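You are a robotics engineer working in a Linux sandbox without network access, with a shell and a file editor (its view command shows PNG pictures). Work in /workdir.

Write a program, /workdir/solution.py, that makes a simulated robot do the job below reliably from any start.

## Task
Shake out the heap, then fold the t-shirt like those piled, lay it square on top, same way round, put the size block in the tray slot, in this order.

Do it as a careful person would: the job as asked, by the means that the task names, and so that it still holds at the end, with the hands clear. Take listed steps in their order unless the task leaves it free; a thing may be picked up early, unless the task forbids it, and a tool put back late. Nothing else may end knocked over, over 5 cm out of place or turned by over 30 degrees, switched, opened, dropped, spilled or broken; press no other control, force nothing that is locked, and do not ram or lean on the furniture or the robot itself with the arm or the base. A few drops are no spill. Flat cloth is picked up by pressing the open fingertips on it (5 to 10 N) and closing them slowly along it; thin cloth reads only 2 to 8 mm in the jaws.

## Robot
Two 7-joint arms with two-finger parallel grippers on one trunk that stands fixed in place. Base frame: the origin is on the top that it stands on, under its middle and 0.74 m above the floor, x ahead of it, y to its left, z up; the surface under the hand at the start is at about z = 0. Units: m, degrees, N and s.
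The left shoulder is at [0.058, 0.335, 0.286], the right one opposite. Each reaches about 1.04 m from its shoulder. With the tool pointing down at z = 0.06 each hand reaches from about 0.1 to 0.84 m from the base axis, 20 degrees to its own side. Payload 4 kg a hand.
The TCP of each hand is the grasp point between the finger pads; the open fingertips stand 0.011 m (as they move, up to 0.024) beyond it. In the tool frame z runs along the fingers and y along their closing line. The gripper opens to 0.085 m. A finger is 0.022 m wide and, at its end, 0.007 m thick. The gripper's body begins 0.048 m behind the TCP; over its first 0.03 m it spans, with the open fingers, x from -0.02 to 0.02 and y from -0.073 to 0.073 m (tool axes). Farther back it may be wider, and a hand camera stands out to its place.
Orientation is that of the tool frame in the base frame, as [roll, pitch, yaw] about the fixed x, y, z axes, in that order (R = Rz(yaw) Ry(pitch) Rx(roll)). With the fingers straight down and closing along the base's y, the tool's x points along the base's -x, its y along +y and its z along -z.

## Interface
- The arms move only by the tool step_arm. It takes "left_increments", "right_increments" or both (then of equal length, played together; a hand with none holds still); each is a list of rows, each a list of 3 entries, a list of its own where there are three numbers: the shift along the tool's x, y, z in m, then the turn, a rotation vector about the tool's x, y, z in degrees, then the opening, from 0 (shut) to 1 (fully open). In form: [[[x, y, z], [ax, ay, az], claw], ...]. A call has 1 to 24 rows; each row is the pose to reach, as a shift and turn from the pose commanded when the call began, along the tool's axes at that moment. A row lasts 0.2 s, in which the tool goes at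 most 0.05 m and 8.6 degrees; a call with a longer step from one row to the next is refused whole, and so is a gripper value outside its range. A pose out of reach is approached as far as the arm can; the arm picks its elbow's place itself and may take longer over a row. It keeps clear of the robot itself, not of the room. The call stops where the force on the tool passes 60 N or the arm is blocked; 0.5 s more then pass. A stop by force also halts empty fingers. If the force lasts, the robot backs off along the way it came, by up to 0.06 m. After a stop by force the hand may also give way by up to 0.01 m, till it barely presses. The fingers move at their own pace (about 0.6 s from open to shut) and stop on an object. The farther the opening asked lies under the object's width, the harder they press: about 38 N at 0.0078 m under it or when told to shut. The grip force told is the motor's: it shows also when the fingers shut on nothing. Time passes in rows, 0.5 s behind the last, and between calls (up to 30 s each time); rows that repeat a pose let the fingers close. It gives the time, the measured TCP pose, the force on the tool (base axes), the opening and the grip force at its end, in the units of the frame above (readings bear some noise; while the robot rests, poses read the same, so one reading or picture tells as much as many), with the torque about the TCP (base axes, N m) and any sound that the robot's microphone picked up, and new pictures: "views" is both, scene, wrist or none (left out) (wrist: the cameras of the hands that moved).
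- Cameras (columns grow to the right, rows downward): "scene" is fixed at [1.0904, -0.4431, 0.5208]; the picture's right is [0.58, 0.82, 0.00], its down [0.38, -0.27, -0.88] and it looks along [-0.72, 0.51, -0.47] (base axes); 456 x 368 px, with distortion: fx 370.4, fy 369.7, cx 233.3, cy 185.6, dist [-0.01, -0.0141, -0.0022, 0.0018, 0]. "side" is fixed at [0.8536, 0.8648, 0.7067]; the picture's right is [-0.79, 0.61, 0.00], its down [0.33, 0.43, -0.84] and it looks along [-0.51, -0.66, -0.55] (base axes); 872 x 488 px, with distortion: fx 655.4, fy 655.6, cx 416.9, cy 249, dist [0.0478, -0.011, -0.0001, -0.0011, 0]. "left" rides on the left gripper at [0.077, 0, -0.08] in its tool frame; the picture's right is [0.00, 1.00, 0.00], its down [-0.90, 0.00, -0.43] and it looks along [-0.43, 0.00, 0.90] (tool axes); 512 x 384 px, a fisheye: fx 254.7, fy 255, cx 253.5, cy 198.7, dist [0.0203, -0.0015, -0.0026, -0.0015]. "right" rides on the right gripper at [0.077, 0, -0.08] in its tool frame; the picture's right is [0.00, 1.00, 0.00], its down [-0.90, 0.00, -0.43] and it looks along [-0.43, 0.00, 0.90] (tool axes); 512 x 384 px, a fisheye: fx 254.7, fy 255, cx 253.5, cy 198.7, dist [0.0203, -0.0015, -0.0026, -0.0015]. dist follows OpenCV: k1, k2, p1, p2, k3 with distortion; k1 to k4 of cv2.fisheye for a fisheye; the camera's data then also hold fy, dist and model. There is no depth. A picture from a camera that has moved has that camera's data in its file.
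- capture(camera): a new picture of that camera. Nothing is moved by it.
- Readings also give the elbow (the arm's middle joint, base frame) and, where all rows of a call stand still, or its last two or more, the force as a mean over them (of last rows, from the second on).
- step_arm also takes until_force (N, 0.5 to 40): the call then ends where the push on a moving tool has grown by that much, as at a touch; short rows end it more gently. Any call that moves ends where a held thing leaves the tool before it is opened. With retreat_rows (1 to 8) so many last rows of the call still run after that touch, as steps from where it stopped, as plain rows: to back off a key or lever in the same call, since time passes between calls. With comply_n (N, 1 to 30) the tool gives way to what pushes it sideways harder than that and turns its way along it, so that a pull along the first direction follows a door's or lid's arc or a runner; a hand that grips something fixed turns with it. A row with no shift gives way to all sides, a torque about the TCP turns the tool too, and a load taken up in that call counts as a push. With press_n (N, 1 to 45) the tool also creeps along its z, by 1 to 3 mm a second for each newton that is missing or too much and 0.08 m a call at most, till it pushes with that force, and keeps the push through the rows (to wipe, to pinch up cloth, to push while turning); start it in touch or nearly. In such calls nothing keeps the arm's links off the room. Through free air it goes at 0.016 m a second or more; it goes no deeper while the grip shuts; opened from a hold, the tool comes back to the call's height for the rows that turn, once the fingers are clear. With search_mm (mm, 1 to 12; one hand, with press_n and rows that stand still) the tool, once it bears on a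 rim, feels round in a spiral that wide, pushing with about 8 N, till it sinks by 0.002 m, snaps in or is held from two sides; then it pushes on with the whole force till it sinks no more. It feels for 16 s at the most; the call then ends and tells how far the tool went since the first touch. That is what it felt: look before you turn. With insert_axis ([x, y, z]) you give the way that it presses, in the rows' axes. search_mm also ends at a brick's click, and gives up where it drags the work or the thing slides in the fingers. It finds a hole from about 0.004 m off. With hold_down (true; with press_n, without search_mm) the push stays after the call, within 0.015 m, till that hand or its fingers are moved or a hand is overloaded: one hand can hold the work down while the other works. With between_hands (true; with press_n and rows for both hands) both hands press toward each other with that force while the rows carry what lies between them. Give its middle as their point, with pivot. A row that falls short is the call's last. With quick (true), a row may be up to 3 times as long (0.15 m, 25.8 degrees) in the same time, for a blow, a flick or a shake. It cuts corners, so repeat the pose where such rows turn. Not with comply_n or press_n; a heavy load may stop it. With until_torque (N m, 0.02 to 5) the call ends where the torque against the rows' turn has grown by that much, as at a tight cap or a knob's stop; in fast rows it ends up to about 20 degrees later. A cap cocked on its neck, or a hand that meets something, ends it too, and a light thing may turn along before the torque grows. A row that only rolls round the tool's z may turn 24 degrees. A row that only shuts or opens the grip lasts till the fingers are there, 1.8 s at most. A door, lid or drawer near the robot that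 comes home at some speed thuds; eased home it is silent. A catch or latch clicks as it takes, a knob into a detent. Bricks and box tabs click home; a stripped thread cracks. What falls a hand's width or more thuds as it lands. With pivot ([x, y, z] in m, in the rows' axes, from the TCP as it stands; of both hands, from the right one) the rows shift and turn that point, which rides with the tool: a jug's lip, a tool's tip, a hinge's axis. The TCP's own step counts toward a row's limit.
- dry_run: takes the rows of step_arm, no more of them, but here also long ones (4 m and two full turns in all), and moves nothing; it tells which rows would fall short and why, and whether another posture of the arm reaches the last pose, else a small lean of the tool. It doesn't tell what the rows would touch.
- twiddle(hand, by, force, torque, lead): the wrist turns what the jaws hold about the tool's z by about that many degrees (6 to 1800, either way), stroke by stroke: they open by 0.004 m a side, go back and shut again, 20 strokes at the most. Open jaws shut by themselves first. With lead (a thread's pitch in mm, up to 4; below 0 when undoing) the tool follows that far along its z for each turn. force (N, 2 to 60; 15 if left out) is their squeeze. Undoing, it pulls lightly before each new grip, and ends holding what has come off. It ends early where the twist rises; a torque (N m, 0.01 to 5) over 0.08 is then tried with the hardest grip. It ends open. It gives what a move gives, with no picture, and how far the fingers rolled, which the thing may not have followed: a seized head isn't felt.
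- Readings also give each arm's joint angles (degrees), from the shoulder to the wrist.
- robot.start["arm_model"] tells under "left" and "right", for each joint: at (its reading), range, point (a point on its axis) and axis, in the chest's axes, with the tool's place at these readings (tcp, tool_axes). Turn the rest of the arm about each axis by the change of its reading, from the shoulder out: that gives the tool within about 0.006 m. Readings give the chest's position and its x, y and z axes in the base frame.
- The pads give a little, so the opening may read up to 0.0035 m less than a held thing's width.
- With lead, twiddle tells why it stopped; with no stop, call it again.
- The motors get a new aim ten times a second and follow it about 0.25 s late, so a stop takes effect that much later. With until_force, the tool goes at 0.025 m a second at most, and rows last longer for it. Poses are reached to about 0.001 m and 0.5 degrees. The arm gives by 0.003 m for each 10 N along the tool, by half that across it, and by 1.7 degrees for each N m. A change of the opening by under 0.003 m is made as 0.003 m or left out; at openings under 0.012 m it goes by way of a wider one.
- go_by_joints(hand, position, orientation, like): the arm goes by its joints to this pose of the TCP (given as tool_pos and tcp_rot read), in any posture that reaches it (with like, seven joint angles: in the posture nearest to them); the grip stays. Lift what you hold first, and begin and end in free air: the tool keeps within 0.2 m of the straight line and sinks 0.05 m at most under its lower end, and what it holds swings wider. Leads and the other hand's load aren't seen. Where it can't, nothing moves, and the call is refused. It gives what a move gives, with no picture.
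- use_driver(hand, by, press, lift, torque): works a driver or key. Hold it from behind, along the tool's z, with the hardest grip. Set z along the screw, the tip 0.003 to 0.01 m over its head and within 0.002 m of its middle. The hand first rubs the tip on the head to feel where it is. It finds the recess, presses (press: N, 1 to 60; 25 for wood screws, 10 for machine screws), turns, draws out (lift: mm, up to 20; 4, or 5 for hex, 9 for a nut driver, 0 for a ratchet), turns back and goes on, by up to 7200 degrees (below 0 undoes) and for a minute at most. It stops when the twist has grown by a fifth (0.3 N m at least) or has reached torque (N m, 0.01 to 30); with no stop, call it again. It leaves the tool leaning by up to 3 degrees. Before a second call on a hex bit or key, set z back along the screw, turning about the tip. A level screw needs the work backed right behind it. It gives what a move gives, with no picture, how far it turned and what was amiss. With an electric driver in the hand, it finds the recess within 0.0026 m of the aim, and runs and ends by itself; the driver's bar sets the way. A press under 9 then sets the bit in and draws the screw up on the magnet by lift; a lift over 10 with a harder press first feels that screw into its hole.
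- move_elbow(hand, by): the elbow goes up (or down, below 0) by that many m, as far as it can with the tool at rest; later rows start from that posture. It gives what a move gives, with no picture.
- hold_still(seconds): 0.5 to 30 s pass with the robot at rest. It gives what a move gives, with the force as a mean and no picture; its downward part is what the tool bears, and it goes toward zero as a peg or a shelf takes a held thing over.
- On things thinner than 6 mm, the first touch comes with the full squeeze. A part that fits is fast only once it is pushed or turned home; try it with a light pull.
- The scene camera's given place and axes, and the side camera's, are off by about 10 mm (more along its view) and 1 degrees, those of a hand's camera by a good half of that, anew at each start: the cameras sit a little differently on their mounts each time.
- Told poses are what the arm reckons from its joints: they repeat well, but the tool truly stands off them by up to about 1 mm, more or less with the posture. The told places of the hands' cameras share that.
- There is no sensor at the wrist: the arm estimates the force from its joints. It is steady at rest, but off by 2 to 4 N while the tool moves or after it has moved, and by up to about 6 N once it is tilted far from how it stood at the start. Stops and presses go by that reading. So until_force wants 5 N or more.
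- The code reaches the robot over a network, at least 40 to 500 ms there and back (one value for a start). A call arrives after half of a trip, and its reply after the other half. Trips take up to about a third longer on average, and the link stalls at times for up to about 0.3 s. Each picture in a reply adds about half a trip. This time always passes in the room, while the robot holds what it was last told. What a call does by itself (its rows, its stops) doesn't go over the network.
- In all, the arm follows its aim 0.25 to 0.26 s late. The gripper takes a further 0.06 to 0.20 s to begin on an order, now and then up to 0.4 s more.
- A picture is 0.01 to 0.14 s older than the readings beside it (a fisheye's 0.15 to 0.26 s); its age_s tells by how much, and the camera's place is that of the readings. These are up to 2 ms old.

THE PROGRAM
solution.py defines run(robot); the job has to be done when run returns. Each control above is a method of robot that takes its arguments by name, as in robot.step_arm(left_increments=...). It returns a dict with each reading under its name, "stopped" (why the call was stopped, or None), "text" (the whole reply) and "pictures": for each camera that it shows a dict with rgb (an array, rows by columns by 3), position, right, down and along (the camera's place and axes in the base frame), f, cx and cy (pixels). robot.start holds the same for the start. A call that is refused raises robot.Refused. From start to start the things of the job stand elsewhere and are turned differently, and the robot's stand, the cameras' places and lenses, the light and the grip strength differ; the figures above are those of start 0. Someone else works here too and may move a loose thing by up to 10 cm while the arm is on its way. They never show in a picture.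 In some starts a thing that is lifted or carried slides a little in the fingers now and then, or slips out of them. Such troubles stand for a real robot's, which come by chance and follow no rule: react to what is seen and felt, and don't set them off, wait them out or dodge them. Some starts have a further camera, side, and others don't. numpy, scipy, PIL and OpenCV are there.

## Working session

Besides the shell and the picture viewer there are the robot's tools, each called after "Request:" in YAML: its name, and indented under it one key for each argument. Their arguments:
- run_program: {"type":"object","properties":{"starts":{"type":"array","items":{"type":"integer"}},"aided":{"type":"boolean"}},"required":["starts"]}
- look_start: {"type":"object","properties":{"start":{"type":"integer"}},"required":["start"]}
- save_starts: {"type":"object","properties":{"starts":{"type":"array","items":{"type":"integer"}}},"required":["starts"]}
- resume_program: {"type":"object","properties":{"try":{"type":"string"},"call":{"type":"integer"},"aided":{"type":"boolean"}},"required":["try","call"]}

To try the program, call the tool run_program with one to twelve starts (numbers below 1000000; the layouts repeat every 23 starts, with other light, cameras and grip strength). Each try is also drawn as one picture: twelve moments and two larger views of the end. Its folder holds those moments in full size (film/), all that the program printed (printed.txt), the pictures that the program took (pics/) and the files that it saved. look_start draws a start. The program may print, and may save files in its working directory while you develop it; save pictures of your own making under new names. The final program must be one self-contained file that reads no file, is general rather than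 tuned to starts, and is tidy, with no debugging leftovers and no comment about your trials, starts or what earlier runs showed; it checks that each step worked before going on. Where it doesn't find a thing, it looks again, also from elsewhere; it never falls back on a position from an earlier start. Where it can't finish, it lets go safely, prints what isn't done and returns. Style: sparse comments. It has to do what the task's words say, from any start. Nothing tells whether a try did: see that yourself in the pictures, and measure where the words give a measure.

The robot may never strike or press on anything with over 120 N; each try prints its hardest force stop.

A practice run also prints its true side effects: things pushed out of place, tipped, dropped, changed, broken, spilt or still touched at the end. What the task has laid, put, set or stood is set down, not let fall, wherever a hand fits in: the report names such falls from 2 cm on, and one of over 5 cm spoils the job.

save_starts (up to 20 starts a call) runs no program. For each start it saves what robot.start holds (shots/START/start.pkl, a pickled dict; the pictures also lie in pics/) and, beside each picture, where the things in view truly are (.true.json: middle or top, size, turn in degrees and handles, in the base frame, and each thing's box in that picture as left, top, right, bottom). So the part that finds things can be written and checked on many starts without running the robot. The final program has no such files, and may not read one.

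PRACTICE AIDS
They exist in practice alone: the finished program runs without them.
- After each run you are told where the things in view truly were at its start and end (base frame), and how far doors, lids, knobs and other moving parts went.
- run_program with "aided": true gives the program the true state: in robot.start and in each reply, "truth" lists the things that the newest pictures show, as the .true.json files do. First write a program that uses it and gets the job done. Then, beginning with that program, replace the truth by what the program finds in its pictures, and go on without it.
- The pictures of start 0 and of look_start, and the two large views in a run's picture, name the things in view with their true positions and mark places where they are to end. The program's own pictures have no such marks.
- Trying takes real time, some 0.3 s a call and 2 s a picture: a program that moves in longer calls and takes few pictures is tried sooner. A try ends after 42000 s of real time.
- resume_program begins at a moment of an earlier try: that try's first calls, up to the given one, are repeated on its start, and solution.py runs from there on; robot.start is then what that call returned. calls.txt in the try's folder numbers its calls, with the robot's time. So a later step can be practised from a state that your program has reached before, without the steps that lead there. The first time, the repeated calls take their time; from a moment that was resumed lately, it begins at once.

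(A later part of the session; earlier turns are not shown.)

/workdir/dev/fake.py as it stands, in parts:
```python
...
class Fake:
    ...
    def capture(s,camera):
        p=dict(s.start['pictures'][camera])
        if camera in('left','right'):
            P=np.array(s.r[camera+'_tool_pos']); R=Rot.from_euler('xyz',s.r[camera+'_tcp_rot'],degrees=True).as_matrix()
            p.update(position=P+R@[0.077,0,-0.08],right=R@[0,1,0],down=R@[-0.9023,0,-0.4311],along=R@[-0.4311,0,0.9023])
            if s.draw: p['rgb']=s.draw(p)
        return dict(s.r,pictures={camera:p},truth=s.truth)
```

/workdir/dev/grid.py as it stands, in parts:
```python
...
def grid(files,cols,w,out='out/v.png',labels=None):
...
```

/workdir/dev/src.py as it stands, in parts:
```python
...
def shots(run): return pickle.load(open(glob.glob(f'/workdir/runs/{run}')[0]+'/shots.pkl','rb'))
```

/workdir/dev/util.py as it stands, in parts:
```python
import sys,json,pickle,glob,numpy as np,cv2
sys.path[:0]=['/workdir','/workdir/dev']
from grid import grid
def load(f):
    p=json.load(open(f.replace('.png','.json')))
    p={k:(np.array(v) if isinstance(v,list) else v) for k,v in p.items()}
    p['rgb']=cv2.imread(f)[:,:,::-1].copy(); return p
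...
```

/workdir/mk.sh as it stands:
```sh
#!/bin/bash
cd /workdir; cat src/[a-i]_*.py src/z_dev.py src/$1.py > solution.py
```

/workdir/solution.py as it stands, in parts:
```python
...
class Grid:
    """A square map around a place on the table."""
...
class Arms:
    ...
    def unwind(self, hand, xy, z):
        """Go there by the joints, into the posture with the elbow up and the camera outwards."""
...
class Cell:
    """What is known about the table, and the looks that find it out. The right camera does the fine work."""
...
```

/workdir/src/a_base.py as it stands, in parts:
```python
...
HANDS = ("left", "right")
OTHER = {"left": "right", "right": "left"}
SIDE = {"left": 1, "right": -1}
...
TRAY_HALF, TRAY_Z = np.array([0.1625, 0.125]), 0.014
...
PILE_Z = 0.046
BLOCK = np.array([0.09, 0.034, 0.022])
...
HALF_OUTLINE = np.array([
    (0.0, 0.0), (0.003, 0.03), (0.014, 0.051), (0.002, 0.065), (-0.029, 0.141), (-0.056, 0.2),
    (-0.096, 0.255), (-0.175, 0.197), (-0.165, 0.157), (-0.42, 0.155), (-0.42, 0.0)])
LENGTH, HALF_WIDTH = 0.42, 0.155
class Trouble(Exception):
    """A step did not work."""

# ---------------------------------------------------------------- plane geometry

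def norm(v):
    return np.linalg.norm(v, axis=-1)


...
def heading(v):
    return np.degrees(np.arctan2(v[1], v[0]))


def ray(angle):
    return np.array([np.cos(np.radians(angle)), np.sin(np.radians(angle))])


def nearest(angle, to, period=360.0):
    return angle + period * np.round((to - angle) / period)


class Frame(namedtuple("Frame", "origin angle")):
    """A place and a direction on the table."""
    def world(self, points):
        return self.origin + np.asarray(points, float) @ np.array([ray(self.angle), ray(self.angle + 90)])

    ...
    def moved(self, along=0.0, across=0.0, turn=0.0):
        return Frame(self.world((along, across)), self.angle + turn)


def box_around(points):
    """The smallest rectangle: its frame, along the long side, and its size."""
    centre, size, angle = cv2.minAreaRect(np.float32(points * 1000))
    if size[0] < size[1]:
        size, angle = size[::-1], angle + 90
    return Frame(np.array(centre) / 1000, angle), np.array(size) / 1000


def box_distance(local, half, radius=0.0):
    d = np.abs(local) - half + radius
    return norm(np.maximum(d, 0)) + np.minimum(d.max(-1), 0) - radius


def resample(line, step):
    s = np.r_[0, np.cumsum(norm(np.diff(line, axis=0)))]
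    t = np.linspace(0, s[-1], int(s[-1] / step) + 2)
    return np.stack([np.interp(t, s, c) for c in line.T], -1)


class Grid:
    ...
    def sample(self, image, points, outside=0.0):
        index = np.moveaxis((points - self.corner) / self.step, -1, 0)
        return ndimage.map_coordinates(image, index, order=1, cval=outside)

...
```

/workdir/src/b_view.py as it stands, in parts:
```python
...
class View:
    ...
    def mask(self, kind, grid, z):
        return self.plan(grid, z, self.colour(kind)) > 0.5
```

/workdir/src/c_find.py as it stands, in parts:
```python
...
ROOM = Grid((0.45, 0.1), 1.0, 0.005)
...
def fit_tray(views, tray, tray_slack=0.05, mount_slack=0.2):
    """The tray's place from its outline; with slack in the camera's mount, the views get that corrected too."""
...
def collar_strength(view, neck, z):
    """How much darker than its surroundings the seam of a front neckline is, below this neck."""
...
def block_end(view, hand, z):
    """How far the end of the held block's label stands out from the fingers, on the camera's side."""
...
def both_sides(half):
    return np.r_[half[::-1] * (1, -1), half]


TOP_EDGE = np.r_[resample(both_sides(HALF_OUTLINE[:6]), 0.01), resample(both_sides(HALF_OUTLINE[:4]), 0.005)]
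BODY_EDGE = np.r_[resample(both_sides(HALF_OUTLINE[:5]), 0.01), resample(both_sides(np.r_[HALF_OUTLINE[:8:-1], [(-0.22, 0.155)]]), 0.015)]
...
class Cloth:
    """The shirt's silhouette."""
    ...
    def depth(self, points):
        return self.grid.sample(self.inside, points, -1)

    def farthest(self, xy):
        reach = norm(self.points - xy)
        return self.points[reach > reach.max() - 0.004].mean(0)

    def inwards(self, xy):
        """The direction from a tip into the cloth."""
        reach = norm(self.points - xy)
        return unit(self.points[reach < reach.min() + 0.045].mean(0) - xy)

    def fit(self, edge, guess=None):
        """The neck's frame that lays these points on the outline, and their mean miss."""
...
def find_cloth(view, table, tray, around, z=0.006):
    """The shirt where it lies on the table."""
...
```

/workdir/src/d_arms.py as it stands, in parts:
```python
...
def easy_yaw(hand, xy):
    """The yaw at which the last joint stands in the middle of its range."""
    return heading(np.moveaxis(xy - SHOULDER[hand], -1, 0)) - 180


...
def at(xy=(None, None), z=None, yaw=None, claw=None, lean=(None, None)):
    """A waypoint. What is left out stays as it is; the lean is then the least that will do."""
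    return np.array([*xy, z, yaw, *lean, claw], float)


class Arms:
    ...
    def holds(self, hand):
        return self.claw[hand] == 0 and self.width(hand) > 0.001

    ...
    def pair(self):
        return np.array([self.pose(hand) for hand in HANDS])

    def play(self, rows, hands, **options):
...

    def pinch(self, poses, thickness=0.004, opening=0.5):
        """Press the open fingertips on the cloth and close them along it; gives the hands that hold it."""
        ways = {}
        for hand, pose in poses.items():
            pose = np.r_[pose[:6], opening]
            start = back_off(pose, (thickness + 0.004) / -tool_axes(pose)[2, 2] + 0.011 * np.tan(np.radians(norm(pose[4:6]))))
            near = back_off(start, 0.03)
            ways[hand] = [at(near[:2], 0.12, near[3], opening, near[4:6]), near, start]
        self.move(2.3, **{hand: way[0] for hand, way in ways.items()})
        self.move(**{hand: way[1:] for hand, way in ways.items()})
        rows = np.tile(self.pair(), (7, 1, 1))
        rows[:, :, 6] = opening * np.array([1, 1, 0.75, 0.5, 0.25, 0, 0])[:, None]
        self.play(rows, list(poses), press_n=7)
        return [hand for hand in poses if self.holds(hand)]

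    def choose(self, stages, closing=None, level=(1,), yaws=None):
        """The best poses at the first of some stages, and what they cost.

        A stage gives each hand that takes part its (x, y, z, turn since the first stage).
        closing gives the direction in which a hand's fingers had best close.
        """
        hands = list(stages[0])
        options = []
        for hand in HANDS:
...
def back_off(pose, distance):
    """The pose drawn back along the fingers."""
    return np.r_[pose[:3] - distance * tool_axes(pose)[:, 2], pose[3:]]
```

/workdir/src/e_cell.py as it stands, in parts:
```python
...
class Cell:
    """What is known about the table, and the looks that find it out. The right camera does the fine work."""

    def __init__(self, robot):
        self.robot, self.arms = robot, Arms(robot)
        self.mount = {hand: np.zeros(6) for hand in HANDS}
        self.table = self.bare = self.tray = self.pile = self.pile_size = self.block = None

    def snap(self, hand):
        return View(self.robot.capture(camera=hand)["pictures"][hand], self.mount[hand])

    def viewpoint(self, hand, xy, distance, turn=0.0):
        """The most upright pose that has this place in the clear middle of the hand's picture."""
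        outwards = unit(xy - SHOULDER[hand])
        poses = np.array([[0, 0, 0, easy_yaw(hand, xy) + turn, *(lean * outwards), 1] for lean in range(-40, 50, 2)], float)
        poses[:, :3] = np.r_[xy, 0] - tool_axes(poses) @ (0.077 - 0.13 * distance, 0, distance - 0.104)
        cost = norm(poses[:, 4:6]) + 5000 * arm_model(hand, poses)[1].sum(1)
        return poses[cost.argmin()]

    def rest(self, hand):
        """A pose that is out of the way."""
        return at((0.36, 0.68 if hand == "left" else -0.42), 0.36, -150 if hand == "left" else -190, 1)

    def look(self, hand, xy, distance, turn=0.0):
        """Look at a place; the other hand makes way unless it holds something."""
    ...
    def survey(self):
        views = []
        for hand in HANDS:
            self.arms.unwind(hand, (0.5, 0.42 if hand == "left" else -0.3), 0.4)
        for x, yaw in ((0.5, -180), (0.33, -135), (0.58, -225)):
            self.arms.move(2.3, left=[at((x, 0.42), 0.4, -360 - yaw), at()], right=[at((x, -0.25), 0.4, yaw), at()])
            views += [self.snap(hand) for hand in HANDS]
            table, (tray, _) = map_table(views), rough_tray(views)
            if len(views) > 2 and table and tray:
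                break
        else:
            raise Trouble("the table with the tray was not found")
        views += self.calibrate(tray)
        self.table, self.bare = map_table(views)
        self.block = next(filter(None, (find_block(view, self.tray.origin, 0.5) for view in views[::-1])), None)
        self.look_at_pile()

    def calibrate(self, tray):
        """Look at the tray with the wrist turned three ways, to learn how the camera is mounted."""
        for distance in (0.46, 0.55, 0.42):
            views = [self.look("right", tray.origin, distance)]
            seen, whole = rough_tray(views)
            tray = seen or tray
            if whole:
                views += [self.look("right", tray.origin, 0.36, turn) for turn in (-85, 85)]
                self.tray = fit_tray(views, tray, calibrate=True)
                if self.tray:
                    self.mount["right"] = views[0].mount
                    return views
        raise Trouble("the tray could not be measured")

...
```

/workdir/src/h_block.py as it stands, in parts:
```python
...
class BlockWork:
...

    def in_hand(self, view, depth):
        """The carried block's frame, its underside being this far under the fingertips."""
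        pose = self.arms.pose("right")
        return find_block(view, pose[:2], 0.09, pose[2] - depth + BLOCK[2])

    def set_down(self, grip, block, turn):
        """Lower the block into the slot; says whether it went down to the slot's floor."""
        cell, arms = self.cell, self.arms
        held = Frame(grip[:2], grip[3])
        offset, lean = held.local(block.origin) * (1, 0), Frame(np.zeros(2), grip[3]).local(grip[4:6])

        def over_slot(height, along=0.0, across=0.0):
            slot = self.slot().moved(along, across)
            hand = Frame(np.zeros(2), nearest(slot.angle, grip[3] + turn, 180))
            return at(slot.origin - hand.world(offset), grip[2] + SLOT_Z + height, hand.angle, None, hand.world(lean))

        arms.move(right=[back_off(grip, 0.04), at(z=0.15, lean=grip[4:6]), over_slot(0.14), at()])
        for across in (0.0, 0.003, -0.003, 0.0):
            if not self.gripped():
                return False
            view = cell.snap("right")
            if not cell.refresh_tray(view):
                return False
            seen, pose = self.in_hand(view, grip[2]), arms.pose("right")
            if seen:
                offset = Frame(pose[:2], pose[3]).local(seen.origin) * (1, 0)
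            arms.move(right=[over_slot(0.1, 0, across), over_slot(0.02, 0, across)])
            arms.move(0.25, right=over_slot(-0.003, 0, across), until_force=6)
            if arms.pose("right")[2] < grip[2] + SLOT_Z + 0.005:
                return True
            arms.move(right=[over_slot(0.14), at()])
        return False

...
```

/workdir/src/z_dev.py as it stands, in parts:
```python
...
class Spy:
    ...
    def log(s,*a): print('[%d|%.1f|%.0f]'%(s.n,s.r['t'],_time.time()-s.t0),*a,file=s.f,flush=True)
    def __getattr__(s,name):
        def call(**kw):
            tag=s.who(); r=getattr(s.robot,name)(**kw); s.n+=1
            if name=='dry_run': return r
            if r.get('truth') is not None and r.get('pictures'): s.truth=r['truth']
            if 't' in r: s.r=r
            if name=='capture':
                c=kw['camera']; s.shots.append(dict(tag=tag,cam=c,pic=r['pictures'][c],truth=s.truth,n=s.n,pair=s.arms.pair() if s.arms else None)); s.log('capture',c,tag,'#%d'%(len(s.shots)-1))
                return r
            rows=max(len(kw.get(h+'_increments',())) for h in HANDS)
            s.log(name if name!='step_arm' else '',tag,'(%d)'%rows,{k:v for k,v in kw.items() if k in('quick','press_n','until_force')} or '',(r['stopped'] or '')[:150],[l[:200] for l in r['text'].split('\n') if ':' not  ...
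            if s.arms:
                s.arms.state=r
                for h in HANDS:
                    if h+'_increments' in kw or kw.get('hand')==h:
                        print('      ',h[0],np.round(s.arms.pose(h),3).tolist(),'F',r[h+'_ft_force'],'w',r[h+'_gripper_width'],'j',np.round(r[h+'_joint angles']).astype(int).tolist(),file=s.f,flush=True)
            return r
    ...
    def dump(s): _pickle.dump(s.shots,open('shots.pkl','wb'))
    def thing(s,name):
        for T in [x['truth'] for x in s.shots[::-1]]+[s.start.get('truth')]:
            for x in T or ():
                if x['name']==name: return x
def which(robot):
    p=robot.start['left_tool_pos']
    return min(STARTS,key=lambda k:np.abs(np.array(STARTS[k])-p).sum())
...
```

```bash
cd /workdir; python - <<'E'
p='/workdir/src/h_block.py'; s=open(p).read()
s=s.replace(s[s.index('    def in_hand'):s.index('    def set_down')],'')
s=s.replace('''            seen, pose = self.in_hand(view, grip[2]), arms.pose("right")
            if seen:
                offset = Frame(pose[:2], pose[3]).local(seen.origin) * (1, 0)
''','''            pose = arms.pose("right")
            end = block_end(view, Frame(pose[:2], pose[3]), pose[2] - grip[2] + BLOCK[2])
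            if end:
                offset = np.array([BLOCK[0] / 2 - end, 0])
''')
open(p,'w').write(s)

p='/workdir/src/e_cell.py'; s=open(p).read()
s=s.replace('fit_tray(views, tray, calibrate=True)','fit_tray(views, tray, mount_slack=1)')
s=s.replace('''        views += self.calibrate(tray)
''','''        views += self.calibrate(tray)
        views.append(self.look("left", self.tray.origin, 0.45))
        if fit_tray(views[-1:], self.tray, tray_slack=0.001, mount_slack=1):
            self.mount["left"] = views[-1].mount
''')
s=s.replace(" The right camera does the fine work.","")
open(p,'w').write(s)

p='/workdir/src/d_arms.py'; s=open(p).read()
old=s[s.index('    def pinch'):s.index('    def choose')]
new='''    def pinch(self, poses, thickness, opening, sweeps):
        """Press the open fingertips on the cloth and close them along it.

        Where a hand has a sweep, one finger stays put and the other comes in from that direction.
        """
        ways, drift = {}, np.zeros((2, 7))
        for hand, pose in poses.items():
            closing = ray(pose[3] + 90)
            drift[HANDS.index(hand), :2] = shift = np.sign(closing @ sweeps[hand]) * closing * opening * 0.085 / 2
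            pose = np.r_[pose[:2] + shift, thickness, pose[3:6], opening]
            start = back_off(pose, 0.004 + 0.011 * np.tan(np.radians(norm(pose[4:6]))))
            near = back_off(start, 0.025)
            ways[hand] = [at(near[:2], max(0.12, thickness + 0.06), near[3], opening, near[4:6]), near, start]
        self.move(2.3, **{hand: way[0] for hand, way in ways.items()})
        self.move(**{hand: way[1:] for hand, way in ways.items()})
        closed = np.array([0, 0.2, 0.4, 0.6, 0.8, 1, 1, 1])[:, None]
        rows = self.pair() - closed[..., None] * drift
        rows[:, :, 6] = opening * (1 - closed)
        self.play(rows, list(poses), press_n=7)

'''
s=s.replace(old,new)
open(p,'w').write(s)

p='/workdir/src/a_base.py'; s=open(p).read()
s=s.replace('''

# ---------------------------------------------------------------- plane geometry''','''

def require(condition, complaint):
    if not condition:
        raise Trouble(complaint)


# ---------------------------------------------------------------- plane geometry''')
open(p,'w').write(s)
E
cat > src/f_handling.py <<'E'


# ---------------------------------------------------------------- handling cloth

# Where the fingers are to meet, the direction that they close along, and whether only that side's finger moves.
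Grip = namedtuple("Grip", "xy closing sweep")


class ClothHands:
    def __init__(self, cell):
        self.cell, self.arms = cell, cell.arms
        self.holding = []

    def see(self, xy, z=0.006, distance=0.48):
        """The shirt, from above."""
        cell = self.cell
        places = [(0.42, 0.35), (0.42, 0.0), (0.42, 0.65)]
        for _ in range(5):
            cloth = find_cloth(cell.look("left", xy, distance), cell.table, cell.tray, xy, z)
            if cloth and norm(cloth.centre - xy) < 0.11:
                return cloth
            if not cloth and not places:
                break
            xy = cloth.centre if cloth else np.array(places.pop(0))
        raise Trouble("the shirt was not found")

    def move(self, pace=1.0, **ways):
        require(self.arms.move(pace, **ways), "an arm was stopped")
        require(all(map(self.arms.holds, self.holding)), "the shirt slipped from the fingers")

    def take(self, grips, later=(), thickness=0.004, opening=0.5):
        """Pinch the cloth, with the wrists turned so that the later stages can be reached too."""
        stages = [{hand: np.r_[grip.xy, thickness, 0] for hand, grip in grips.items()}, *later]
        poses, _ = self.arms.choose(stages, {hand: grip.closing for hand, grip in grips.items()})
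        self.arms.pinch(poses, thickness, opening, {hand: ray(grip.closing) * grip.sweep for hand, grip in grips.items()})
        self.holding += list(grips)
        require(all(map(self.arms.holds, self.holding)), "the pinch caught no cloth")

    def release(self, hands, onwards=(0.0, 0.0), opening=0.4):
        """Open, brush on a little so that the pinched edge falls flat, and rise."""
        self.holding = [hand for hand in self.holding if hand not in hands]
        ways = {}
        for hand in hands:
            pose = self.arms.pose(hand)
            clear = back_off(np.r_[pose[:2] + onwards, pose[2] + 0.005, pose[3:6], opening], 0.045)
            ways[hand] = [at(claw=opening), at(), at(pose[:2] + onwards, pose[2] + 0.005, lean=pose[4:6]), clear,
                          at(z=max(clear[2], 0.135), lean=pose[4:6])]
        self.arms.move(**ways)

    def span(self):
        """The frame midway between the hands, with the left one on its left, and half their distance."""
        left, right = self.arms.pair()[:, :2]
        return Frame((left + right) / 2, heading(left - right) - 90), norm(left - right) / 2

    def carry(self, stops, half, pace=1.0, lean=0.0):
        """Take both hands through these (frame, height), half to each side of the frame."""
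        start = self.span()[0].angle
        self.move(pace, **{hand: [at(frame.world((0, SIDE[hand] * half)), z, self.arms.pose(hand)[3] + nearest(frame.angle - start, 0),
                                     lean=lean * ray(frame.angle)) for frame, z in stops] for hand in HANDS})

    @staticmethod
    def stages(stops, half, grips):
        start = heading(grips["left"].xy - grips["right"].xy) - 90
        return [{hand: np.r_[frame.world((0, SIDE[hand] * half)), z, nearest(frame.angle - start, 0)] for hand in HANDS} for frame, z in stops]

    def turn_over(self, crease, grips, below, above, opening=0.5, rise=0.65, lean=0.0):
        """Fold along the crease's y axis what lies on its x side; below and above are the thicknesses before and after."""
        held = {hand: crease.local(grip.xy) for hand, grip in grips.items()}
        self.take(grips, [{hand: np.r_[crease.world(xy * (-1, 1)), above, 0] for hand, xy in held.items()}], below, opening)
        self.move(**{hand: [at(crease.world((x * np.cos(t), y)), below + (above + 0.008 - below) * t / np.pi + rise * x * np.sin(t),
                               lean=lean * t / np.pi * ray(crease.angle)) for t in np.radians((35, 60, 80, 100, 120, 140, 160, 180))]
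                     for hand, (x, y) in held.items()})
        self.release(list(grips), -0.02 * ray(crease.angle), opening)
E
cat > src/g_shirt.py <<'E'


# ---------------------------------------------------------------- shaking the shirt out

class Spreading(ClothHands):
    """From a heap to the shirt lying flat on its front."""

    HOLD, HOLD_ACROSS, HOLD_OPENING, STRETCH = 0.17, False, 0.5, 0.004

    def __init__(self, cell):
        super().__init__(cell)
        corners = cell.tray.world(TRAY_HALF * [(1, 1), (1, -1), (-1, 1), (-1, -1)])
        self.lane = max(corners[:, 1].max() + 0.27, 0.0)

    def grab(self, cloth):
        """Take the shirt by its middle with the left hand."""
        for _ in range(3):
            if len(cloth.points) * cloth.grid.step ** 2 > 0.05:
                break
            pose = self.arms.choose([{"left": np.r_[cloth.centre, 0.076, 0]}])[0]["left"]
            self.move(2.3, left=at(pose[:2], 0.17, pose[3], 0.8, pose[4:6]))
            self.move(left=[np.r_[pose[:6], 0.8], at(claw=0), at()])
            if self.arms.holds("left"):
                self.holding = ["left"]
                return
            before, cloth = cloth.centre, self.see(cloth.centre, 0.04)
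            if norm(cloth.centre - before) < 0.015:
                break
        middle = cloth.points[cloth.depth(cloth.points).argmax()]
        self.take({"left": Grip(middle, easy_yaw("left", middle) + 90, False)}, thickness=0.015)

    def trail(self, hand, length):
        """Let the shirt hang from this hand and draw it out on the table; the other hand takes its far tip."""
        other, side = OTHER[hand], SIDE[hand]
        end = self.lane + side * 0.25
        self.move(2.3, **{hand: [at(z=0.22), at((0.4, end - side * length), length + 0.026)], other: [at(z=0.3), self.cell.rest(other)]})
        around = np.array([0.41, end - side * 0.7 * length])
        self.move(**{hand: [at((0.4, end - side * (length - 0.08)), length - 0.024), at((0.4, end), 0.046)],
                     other: [at(), self.cell.viewpoint(other, around - (0, side * 0.1), 0.45)]})
        cloth = find_cloth(self.cell.snap(other), self.cell.table, self.cell.tray, around)
        require(cloth, "the trailed shirt was not seen")
        self.take_tip(other, cloth, cloth.farthest(self.arms.pose(hand)[:2]))

    def take_tip(self, hand, cloth, tip):
        inwards = cloth.inwards(tip)
        self.take({hand: Grip(tip + 0.018 * inwards, heading(inwards) + 90, False)}, thickness=0.005)

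    def shake_and_lay(self, first, last, length, half):
        """Lift the shirt in both hands, shake it and draw it onto the table from the first frame to the last."""
        z, middle = length + 0.03, Frame(np.array([0.42, self.lane + 0.02]), last.angle)
        self.move(1.5, **{hand: at(z=0.12) for hand in HANDS})
        self.carry([(middle, z)], half, 1.8)
        up, down = (middle.moved(0.07), z + 0.05), (middle.moved(-0.04), z - 0.03)
        self.carry([up, up, down, down, up, up, (first, z), (first, z)], half, 2.3)
        self.carry([(first.moved(0.07), z - 0.05), (last, 0.018)], half)
        self.release(HANDS, 0.015 * ray(last.angle))

    def open_up(self):
        """With one end in the right hand, find the opposite corner and lay the shirt out between the two."""
        self.trail("right", 0.45)
        first = Frame(np.array([0.22, self.lane]), 0.0)
        self.shake_and_lay(first, first.moved(0.4), 0.35, self.span()[1] + 0.007)
        return self.see(first.world((0.27, -0.03)))

    def is_face_up(self, neck):
        view = self.cell.look("left", neck.world((-0.03, 0)), 0.26)
        return collar_strength(view, neck, 0.004) > 0.008

    def find_room(self, cloth):
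        """Where the neck is to lie so that the flat shirt has the table to itself."""
        free = self.cell.bare | cloth.view.mask("table", ROOM, 0.0) | (cloth.depth(ROOM.xy) > -0.015)
        free = ROOM.closed(free, 0.01) & (self.cell.table > 0) & (box_distance(self.cell.tray.local(ROOM.xy), TRAY_HALF) > 0)
        if self.cell.block:
            free &= box_distance(self.cell.block.local(ROOM.xy), BLOCK[:2] / 2) > 0.01
        room, outline = ROOM.depth(free), resample(both_sides(HALF_OUTLINE), 0.02)

        def cost(middle):
            tight = max(0.035 - ROOM.sample(room, middle.moved(LENGTH / 2).world(outline), -1).min(), 0)
            return 15 * tight + norm((middle.origin - (0.44, 0.05)) * (2, 1)) + abs(middle.angle - 18) / 200

        return min((Frame(np.array([x, y]), angle) for x in np.arange(0.4, 0.52, 0.01) for y in np.arange(0, 0.4, 0.015)
                    for angle in (8, 18, 28)), key=cost).moved(LENGTH / 2)

    def lay_flat(self, cloth, neck, left_side):
        """Take the shirt by its shoulders, shake it and lay it on its front."""
        x, y = HALF_OUTLINE[3:7].T
        edge = np.array([np.interp(self.HOLD, y, x), self.HOLD])
        slope = heading(np.array([np.interp(self.HOLD + 0.02, y, x), self.HOLD + 0.02]) - edge)
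        inset = self.HOLD_OPENING * 0.085 + 0.002 if self.HOLD_ACROSS else 0.017
        hold = edge + inset * ray(slope + 90)
        grips = {}
        for hand in HANDS:
            side = SIDE[hand] * left_side
            grips[hand] = Grip(neck.world(hold * (1, side)), neck.angle + side * (slope - 90 * self.HOLD_ACROSS), True)
        goal = self.find_room(cloth)
        first, last, length = goal.moved(-LENGTH - 0.03), goal.moved(hold[0]), LENGTH + hold[0]
        self.take(grips, self.stages([(first, length), (last, 0.02)], hold[1], grips), opening=self.HOLD_OPENING)
        self.shake_and_lay(first, last, length, hold[1] + self.STRETCH)
        return self.see(goal.world((-LENGTH / 2, 0)))

    def run(self):
        """Gives the flat shirt and its neck."""
        cloth = self.see(np.array([0.33, 0.45]), 0.04)
        for _ in range(5):
            neck, miss = cloth.fit(TOP_EDGE)
            if miss > 0.0035:
                self.grab(cloth)
                self.trail("left", 0.33)
                self.release(["left"], opening=0.7)
                cloth = self.open_up()
                continue
            left_side = -1 if self.is_face_up(neck) else 1
            if abs(nearest(neck.angle + 90 * (1 - left_side), 0)) > 75:
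                self.take_tip("right", cloth, cloth.nearest(neck.world(HALF_OUTLINE[6] * (1, -left_side))))
                cloth = self.open_up()
                continue
            cloth = self.lay_flat(cloth, neck, left_side)
            neck, miss = cloth.fit(BODY_EDGE)
            if self.is_flat(cloth, neck, miss):
                return cloth, neck
        raise Trouble("the shirt could not be laid flat")

    def is_flat(self, cloth, neck, miss):
        return miss < 0.006 and not self.is_face_up(neck)


# ---------------------------------------------------------------- folding and stacking

class Folding(ClothHands):
    WIDTH, FOLDED = 0.186, 0.224

    def fold_side(self, cloth, neck, side, both=True, sleeve_across=True, hem_across=False, opening=0.5, lean=0.0):
        crease = neck.moved(0, side * self.WIDTH / 2, 90 * side)
        gap = opening * 0.085
        local = neck.local(cloth.points) * (1, side)
        tip, corner = (local[(local @ ray(angle)).argmax()] for angle in (85, 140))
        sleeve = Grip(neck.world((tip + (-0.008, -gap - 0.006)) * (1, side)), crease.angle, True) if sleeve_across else \
            Grip(neck.world((tip + (-0.03, -0.042)) * (1, side)), neck.angle - side * 36 + 72 * side, False)
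        hem = Grip(neck.world((corner + (0.017, -gap - 0.002)) * (1, side)), crease.angle, True) if hem_across else \
            Grip(neck.world((corner + (gap + 0.005, -0.015)) * (1, side)), neck.angle + 180, True)
        for grips in [{"left": sleeve, "right": hem}] if both else [{"left": sleeve}, {"left": hem}]:
            self.turn_over(crease, grips, 0.004, 0.01, opening, lean=lean)
        return self.see(neck.world((-LENGTH / 2, 0)), 0.008, 0.42)

    def ends(self, cloth, frame):
        """The silhouette's middle, turned like this frame, and its size."""
        box, size = box_around(cloth.points)
        box = Frame(box.origin, nearest(box.angle, frame.angle, 90))
        return box, np.ptp(box.local(cloth.points), axis=0)

    def end_grips(self, cloth, box, end, across, opening, beyond, half=0.066):
        """Grips near both corners of the strip's front (end 1) or rear (end -1)."""
        local = box.local(cloth.points) * (end, 1)
        edge = np.mean([local[np.abs(local[:, 1] - y) < 0.01, 0].max() for y in (-half, half)])
        grips = {}
        for hand in HANDS:
            if across:
                grips[hand] = Grip(box.world((end * (edge + beyond - opening * 0.085), SIDE[hand] * half)), box.angle + 90 * (1 - end), True)
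            else:
                grips[hand] = Grip(box.world((end * (edge - 0.018), SIDE[hand] * (half + 0.02 - opening * 0.085))), box.angle + 90 * SIDE[hand], True)
        return grips

    def fold_half(self, cloth, neck, end=1, across=True, opening=0.4, lean=0.0):
        box, size = self.ends(cloth, neck)
        crease = box.moved(size[0] / 2 - self.FOLDED, 0, 90 * (1 - end))
        self.turn_over(crease, self.end_grips(cloth, box, end, across, opening, -0.004), 0.008, 0.02, opening, 0.5, lean)
        return self.see(crease.world((-0.11, 0)), 0.02, 0.36)

    def stack(self, cloth, box, size, end, goal, flip, across=True, opening=0.5, beyond=-0.004, lean=0.0):
        """Lift the folded shirt by one end and draw it onto the pile; goal is where the box's frame ends."""
        grips = self.end_grips(cloth, box, end, across, opening, beyond)
        hold = box.local(grips["left"].xy)
        length = size[0] / 2 + abs(hold[0])
        way = -end if flip else end
        last = goal.moved(way * abs(hold[0]))
        first, z = last.moved(-way * (length + 0.015)), PILE_Z + length + 0.03
        self.take(grips, self.stages([(first, z), (last, PILE_Z + 0.02)], hold[1], grips), 0.016, opening)
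        frame, half = self.span()
        self.carry([(frame.moved(-end * 0.02), 0.07), (frame.moved(-end * length * 0.7), z)], half)
        self.carry([(first, z), (first, z)], half, 1.0, -way * lean)
        self.carry([(first.moved(way * 0.02), z - 0.035), (last, PILE_Z + 0.022)], half, 0.7, -way * lean)
        self.release(HANDS, 0.0 * ray(last.angle), opening)
E
python - <<'E'
p='/workdir/src/c_find.py'; s=open(p).read()
s=s.replace('''    def inwards(self, xy):''','''    def nearest(self, xy):
        return self.points[norm(self.points - xy).argmin()]

    def inwards(self, xy):''')
open(p,'w').write(s)
E
```

```text
(no output)
```

```bash
cd /workdir; python - <<'E'
p='/workdir/src/g_shirt.py'; s=open(p).read()
s=s.replace('neck.angle - side * 36 + 72 * side','neck.angle + side * 36')
s=s.replace('first.moved(0.07), z - 0.05','first.moved(0.05), z - 0.05').replace('goal.moved(-LENGTH - 0.03)','goal.moved(-LENGTH - 0.04)').replace('first.moved(0.4), 0.35','first.moved(0.4), 0.32')
old=s[s.index('    def end_grips'):s.index('    def fold_half')]
s=s.replace(old,'''    def end_grips(self, cloth, box, end, opening, beyond, half=0.066):
        """Grips near both corners of the strip's far (1) or near (-1) end."""
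        local = box.local(cloth.points) * (end, 1)
        edge = np.mean([local[np.abs(local[:, 1] - y) < 0.01, 0].max() for y in (-half, half)])
        return {hand: Grip(box.world((end * (edge + beyond - opening * 0.085), SIDE[hand] * half)), box.angle + 90 * (1 - end), True)
                for hand in HANDS}

''')
s=s.replace('end=1, across=True, opening=0.4, lean=0.0','end=1, opening=0.4, beyond=-0.004, lean=0.0').replace('self.end_grips(cloth, box, end, across, opening, -0.004)','self.end_grips(cloth, box, end, opening, beyond)')
s=s.replace('flip, across=True, opening=0.5','flip, opening=0.5').replace('self.end_grips(cloth, box, end, across, opening, beyond)','self.end_grips(cloth, box, end, opening, beyond)')
open(p,'w').write(s)
p='/workdir/src/f_handling.py'; s=open(p).read()
s=s.replace('''        stages = [{hand: np.r_[grip.xy''','''        for hand in set(HANDS) - set(grips) - set(self.holding):
            if norm(self.arms.pose(hand)[:2] - grips[OTHER[hand]].xy) < 0.45:
                self.move(2.3, **{hand: self.cell.rest(hand)})
        stages = [{hand: np.r_[grip.xy''')
open(p,'w').write(s)
p='/workdir/src/z_dev.py'; s=open(p).read()
s=s.replace('''            return r
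        return call''','''            if name=='step_arm':
                for cam in s.watch(tag,kw):
                    try: q=s.robot.capture(camera=cam); s.n+=1
                    except Exception: continue
                    if q.get('truth') is not None: s.truth=q['truth']
                    s.shots.append(dict(tag='w:'+tag,cam=cam,pic=q['pictures'][cam],truth=s.truth,n=s.n,pair=s.arms.pair())); s.log('watch',cam,'#%d'%(len(s.shots)-1))
                if _time.time()-s.t0>s.limit: s.limit=1e9; raise TimeoutError
            return r
        return call
    limit=1e9
    def watch(s,tag,kw): return ()
    def tell(s,tag=''):
        x=s.thing('orange club t-shirt'); s.log('TRUTH',tag,x and {k:v for k,v in x.items() if k not in('name','box')}); s.dump()''')
open(p,'w').write(s)
E
cat > src/x2.py <<'E'

SV={'a':dict(sleeve_across=True,hem_across=False,opening=0.5),
    'b':dict(sleeve_across=False,hem_across=False,opening=0.5),
    'c':dict(sleeve_across=False,hem_across=False,opening=0.35,lean=35),
    'd':dict(sleeve_across=True,hem_across=True,opening=0.35),
    'e':dict(sleeve_across=True,hem_across=True,opening=0.45,lean=35),
    'f':dict(both=False,sleeve_across=True,hem_across=False,opening=0.35)}
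# hold, across, opening, stretch | sides | half: end, opening, beyond, lean | stack: open end?, opening, beyond, lean
VAR={0:((0.14,0,0.5,0.004),'ab',(1,0.4,-0.004,0),(1,0.5,-0.004,0)),
     1:((0.17,0,0.5,0.004),'cd',(-1,0.4,-0.004,0),(1,0.5,-0.004,25)),
     2:((0.195,0,0.4,0.004),'ea',(1,0.4,-0.004,30),(0,0.5,-0.004,0)),
     5:((0.215,0,0.35,0.004),'bc',(-1,0.5,0.01,30),(0,0.7,-0.004,25)),
     7:((0.17,1,0.35,0.004),'de',(1,0.5,0.01,0),(1,0.7,0.012,0)),
     9:((0.2,1,0.35,0.004),'fa',(-1,0.3,-0.004,30),(1,0.7,-0.004,25)),
     12:((0.14,0,0.35,0.012),'ba',(1,0.3,-0.004,0),(1,0.7,-0.004,20)),
     15:((0.17,0,0.35,0.012),'dc',(-1,0.4,-0.004,0),(0,0.5,0.012,25)),
     17:((0.195,0,0.5,0.012),'ae',(1,0.5,-0.004,30),(0,0.7,0.012,20)),
     19:((0.23,1,0.35,0.012),'cb',(1,0.4,0.01,30),(1,0.5,0.012,20)),
     22:((0.15,1,0.35,0.012),'ed',(-1,0.4,0.01,0),(1,0.7,0.012,25)),
     13:((0.18,0,0.28,0.008),'af',(1,0.4,-0.004,0),(1,0.85,-0.004,0))}
def watch(tag,kw):
    if 'press_n' in kw: return ('side',)+(tuple(h for h in HANDS if h+'_increments' in kw) if len(kw)>2 else ())
    if tag.startswith('turn_over'): return ('side',)+tuple(h for h in HANDS if h+'_increments' in kw)
    if tag.startswith('carry<shake'): return ('side',)
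    if tag.startswith('carry<stack'): return ('scene','side')
    return ()
def run(robot):
    k=which(robot); spy=Spy(robot); cell=Cell(spy); A=spy.arms=cell.arms; spy.watch=watch; spy.limit=8200
    hold,sides,half,st=VAR[k]
    try:
        cell.survey(); spy.log('tray',cell.tray,'pile',cell.pile,cell.pile_size,'block',cell.block,'mount',cell.mount['right']*1000,cell.mount['left']*1000)
        _pickle.dump((cell.table,cell.bare,tuple(cell.tray),tuple(cell.pile),cell.mount),open('maps.pkl','wb'))
        S=Spreading(cell); S.HOLD,S.HOLD_ACROSS,S.HOLD_OPENING,S.STRETCH=hold
        def flat(cloth,neck,miss):
            spy.tell('flat'); spy.log('neck',neck,miss,'face up',S.is_face_up(neck)); return miss<0.011
        S.is_flat=flat
        for _ in range(2):
            try: cloth,neck=S.run(); break
            except Trouble as e: spy.log('TROUBLE',e); print(e); S.release(HANDS)
        F=Folding(cell)
        for side,v in zip((1,-1),sides):
            cloth=F.fold_side(cloth,neck,side,**SV[v]); spy.tell('side '+v)
            if side==1:
                neck,miss=cloth.fit(BODY_EDGE[BODY_EDGE[:,1]<0.07],neck); spy.log('neck',neck,miss)
        spy.log('strip',F.ends(cloth,neck))
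        cloth=F.fold_half(cloth,neck,*half); spy.tell('half')
        box,size=F.ends(cloth,neck); spy.log('package',box,size)
        flip=half[0]==-1; end=-half[0]*(1 if st[0] else -1)
        F.stack(cloth,box,size,end,Frame(cell.pile.origin,cell.pile.angle+180),flip,*st[1:])
        cell.look('right',cell.pile.origin,0.4); spy.capture(camera='scene'); spy.tell('stacked'); print('done')
    except Exception:
        spy.log(_tb.format_exc()); print('EXC')
    spy.dump()
E
cat > dev/dry.py <<'E'
"""Runs solution.py on the kinematic fake with scripted silhouettes."""
import sys,os,pickle,numpy as np,cv2,time
sys.path[:0]=['/workdir','/workdir/dev']
from fake import Fake
import solution as M
os.makedirs('/tmp/dry',exist_ok=True); os.chdir('/tmp/dry')
def go(k,ref):
    def survey(c):
        tb,bare,tray,pile=pickle.load(open(f'/workdir/runs/009_start{ref}/maps.pkl','rb'))[:4]
        c.table,c.bare,c.tray,c.pile,c.pile_size=tb,bare|((tb>0)&(M.ROOM.xy[...,1]>0.2)&(M.ROOM.xy[...,0]>0.13)),M.Frame(*tray),M.Frame(*pile),np.array([0.217,0.179])
        for h in M.HANDS: c.arms.unwind(h,(0.5,0.42 if h=='left' else -0.3),0.4)
    M.Cell.survey=survey
    st={}
    def poly(view,P,around):
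        g=M.Grid(around,0.55,0.002); m=np.zeros(g.xy.shape[:2],np.uint8)
        cv2.fillPoly(m,[np.round((P-g.corner)/g.step)[:,::-1].astype(np.int32)],1); return M.Cloth(view,g,m>0)
    def find_cloth(view,table,tray,around,z=0.006):
        names=[]; f=sys._getframe(1)
        while f: names.append(f.f_code.co_name); f=f.f_back
        F=M.Frame(np.array(around,float),0); O=M.both_sides(M.HALF_OUTLINE); box=lambda a,b:np.array([(a,b),(a,-b),(-a,-b),(-a,b)])
        if 'trail' in names: return poly(view,F.world(box(0.05,0.11)),around)
        if 'open_up' in names: return poly(view,F.moved(-0.07,-0.07,-147).world(np.array([p for p in O if p[0]>-0.3]+[(-0.3,0)][:0])),around)
        if 'lay_flat' in names: st['n']=M.Frame(np.array(around),18).moved(0.21); print('  neck',st['n']); return poly(view,st['n'].world(O),around)
        if 'fold_side' in names:
            st['s']=st.get('s',0)+1; P=O.copy(); P[:,1]=np.clip(P[:,1],-0.093 if st['s']%2==0 else -1,0.093); return poly(view,st['n'].world(P),around)
        if 'fold_half' in names or 'stack' in names: return poly(view,F.moved(turn=18).world(box(0.112,0.093)),around)
        return poly(view,F.world(box(0.09,0.07)),around)
    M.find_cloth=find_cloth
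    M.Spreading.is_face_up=lambda s,n:(s.cell.look('left',n.world((-0.03,0)),0.26),abs(M.nearest(n.angle,0))>90)[1]
    M.which=lambda r:k
    ch=M.Arms.choose
    def choose(s,*a,**kw):
        r=ch(s,*a,**kw); costs.append('%.0f(%s)'%(r[1],','.join('%.0f'%M.norm(p[4:6]) for p in r[0].values()))); return r
    costs=[]; M.Arms.choose=choose
    t=time.time(); R=Fake(k); M.run(R); M.Arms.choose=ch
    print(k,'robot s %.0f'%R.r['t'],'cpu %.0f'%(time.time()-t),' '.join(costs))
    L=open('log.txt').read()
    if 'Traceback' in L: print(L[L.index('Traceback'):][-1500:])
for a in sys.argv[1:]:
    k,_,ref=a.partition(':'); go(int(k),int(ref or k))
E
./mk.sh x2; time python dev/dry.py 1 7 9 22 2>&1 | tail -40
```

```text
  neck Frame(origin=array([0.64 , 0.305]), angle=18.0)
done
1 robot s 122 cpu 4 0(0) 0(0) 1(0) 3(0,0) 1(1,4) 0(0,0) 6(9,15) 5(0,21)
  neck Frame(origin=array([0.63, 0.11]), angle=18.0)
done
7 robot s 119 cpu 3 0(0) 0(0) 0(0) 1(0,0) 1(0,0) 0(0,0) 2(4,6) 5(6,4)
  neck Frame(origin=array([0.66 , 0.275]), angle=18.0)
done
9 robot s 132 cpu 4 0(0) 0(0) 0(0) 2(0,0) 0(0) 1(14) 1(0,0) 4(4,13) 5(0,16)
  neck Frame(origin=array([0.63 , 0.335]), angle=18.0)
done
22 robot s 123 cpu 3 0(0) 0(0) 0(0) 5(0,0) 3(0,6) 0(0,0) 6(14,15) 5(0,18)
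real	0m15.396s
user	0m15.128s
sys	0m0.332s
```

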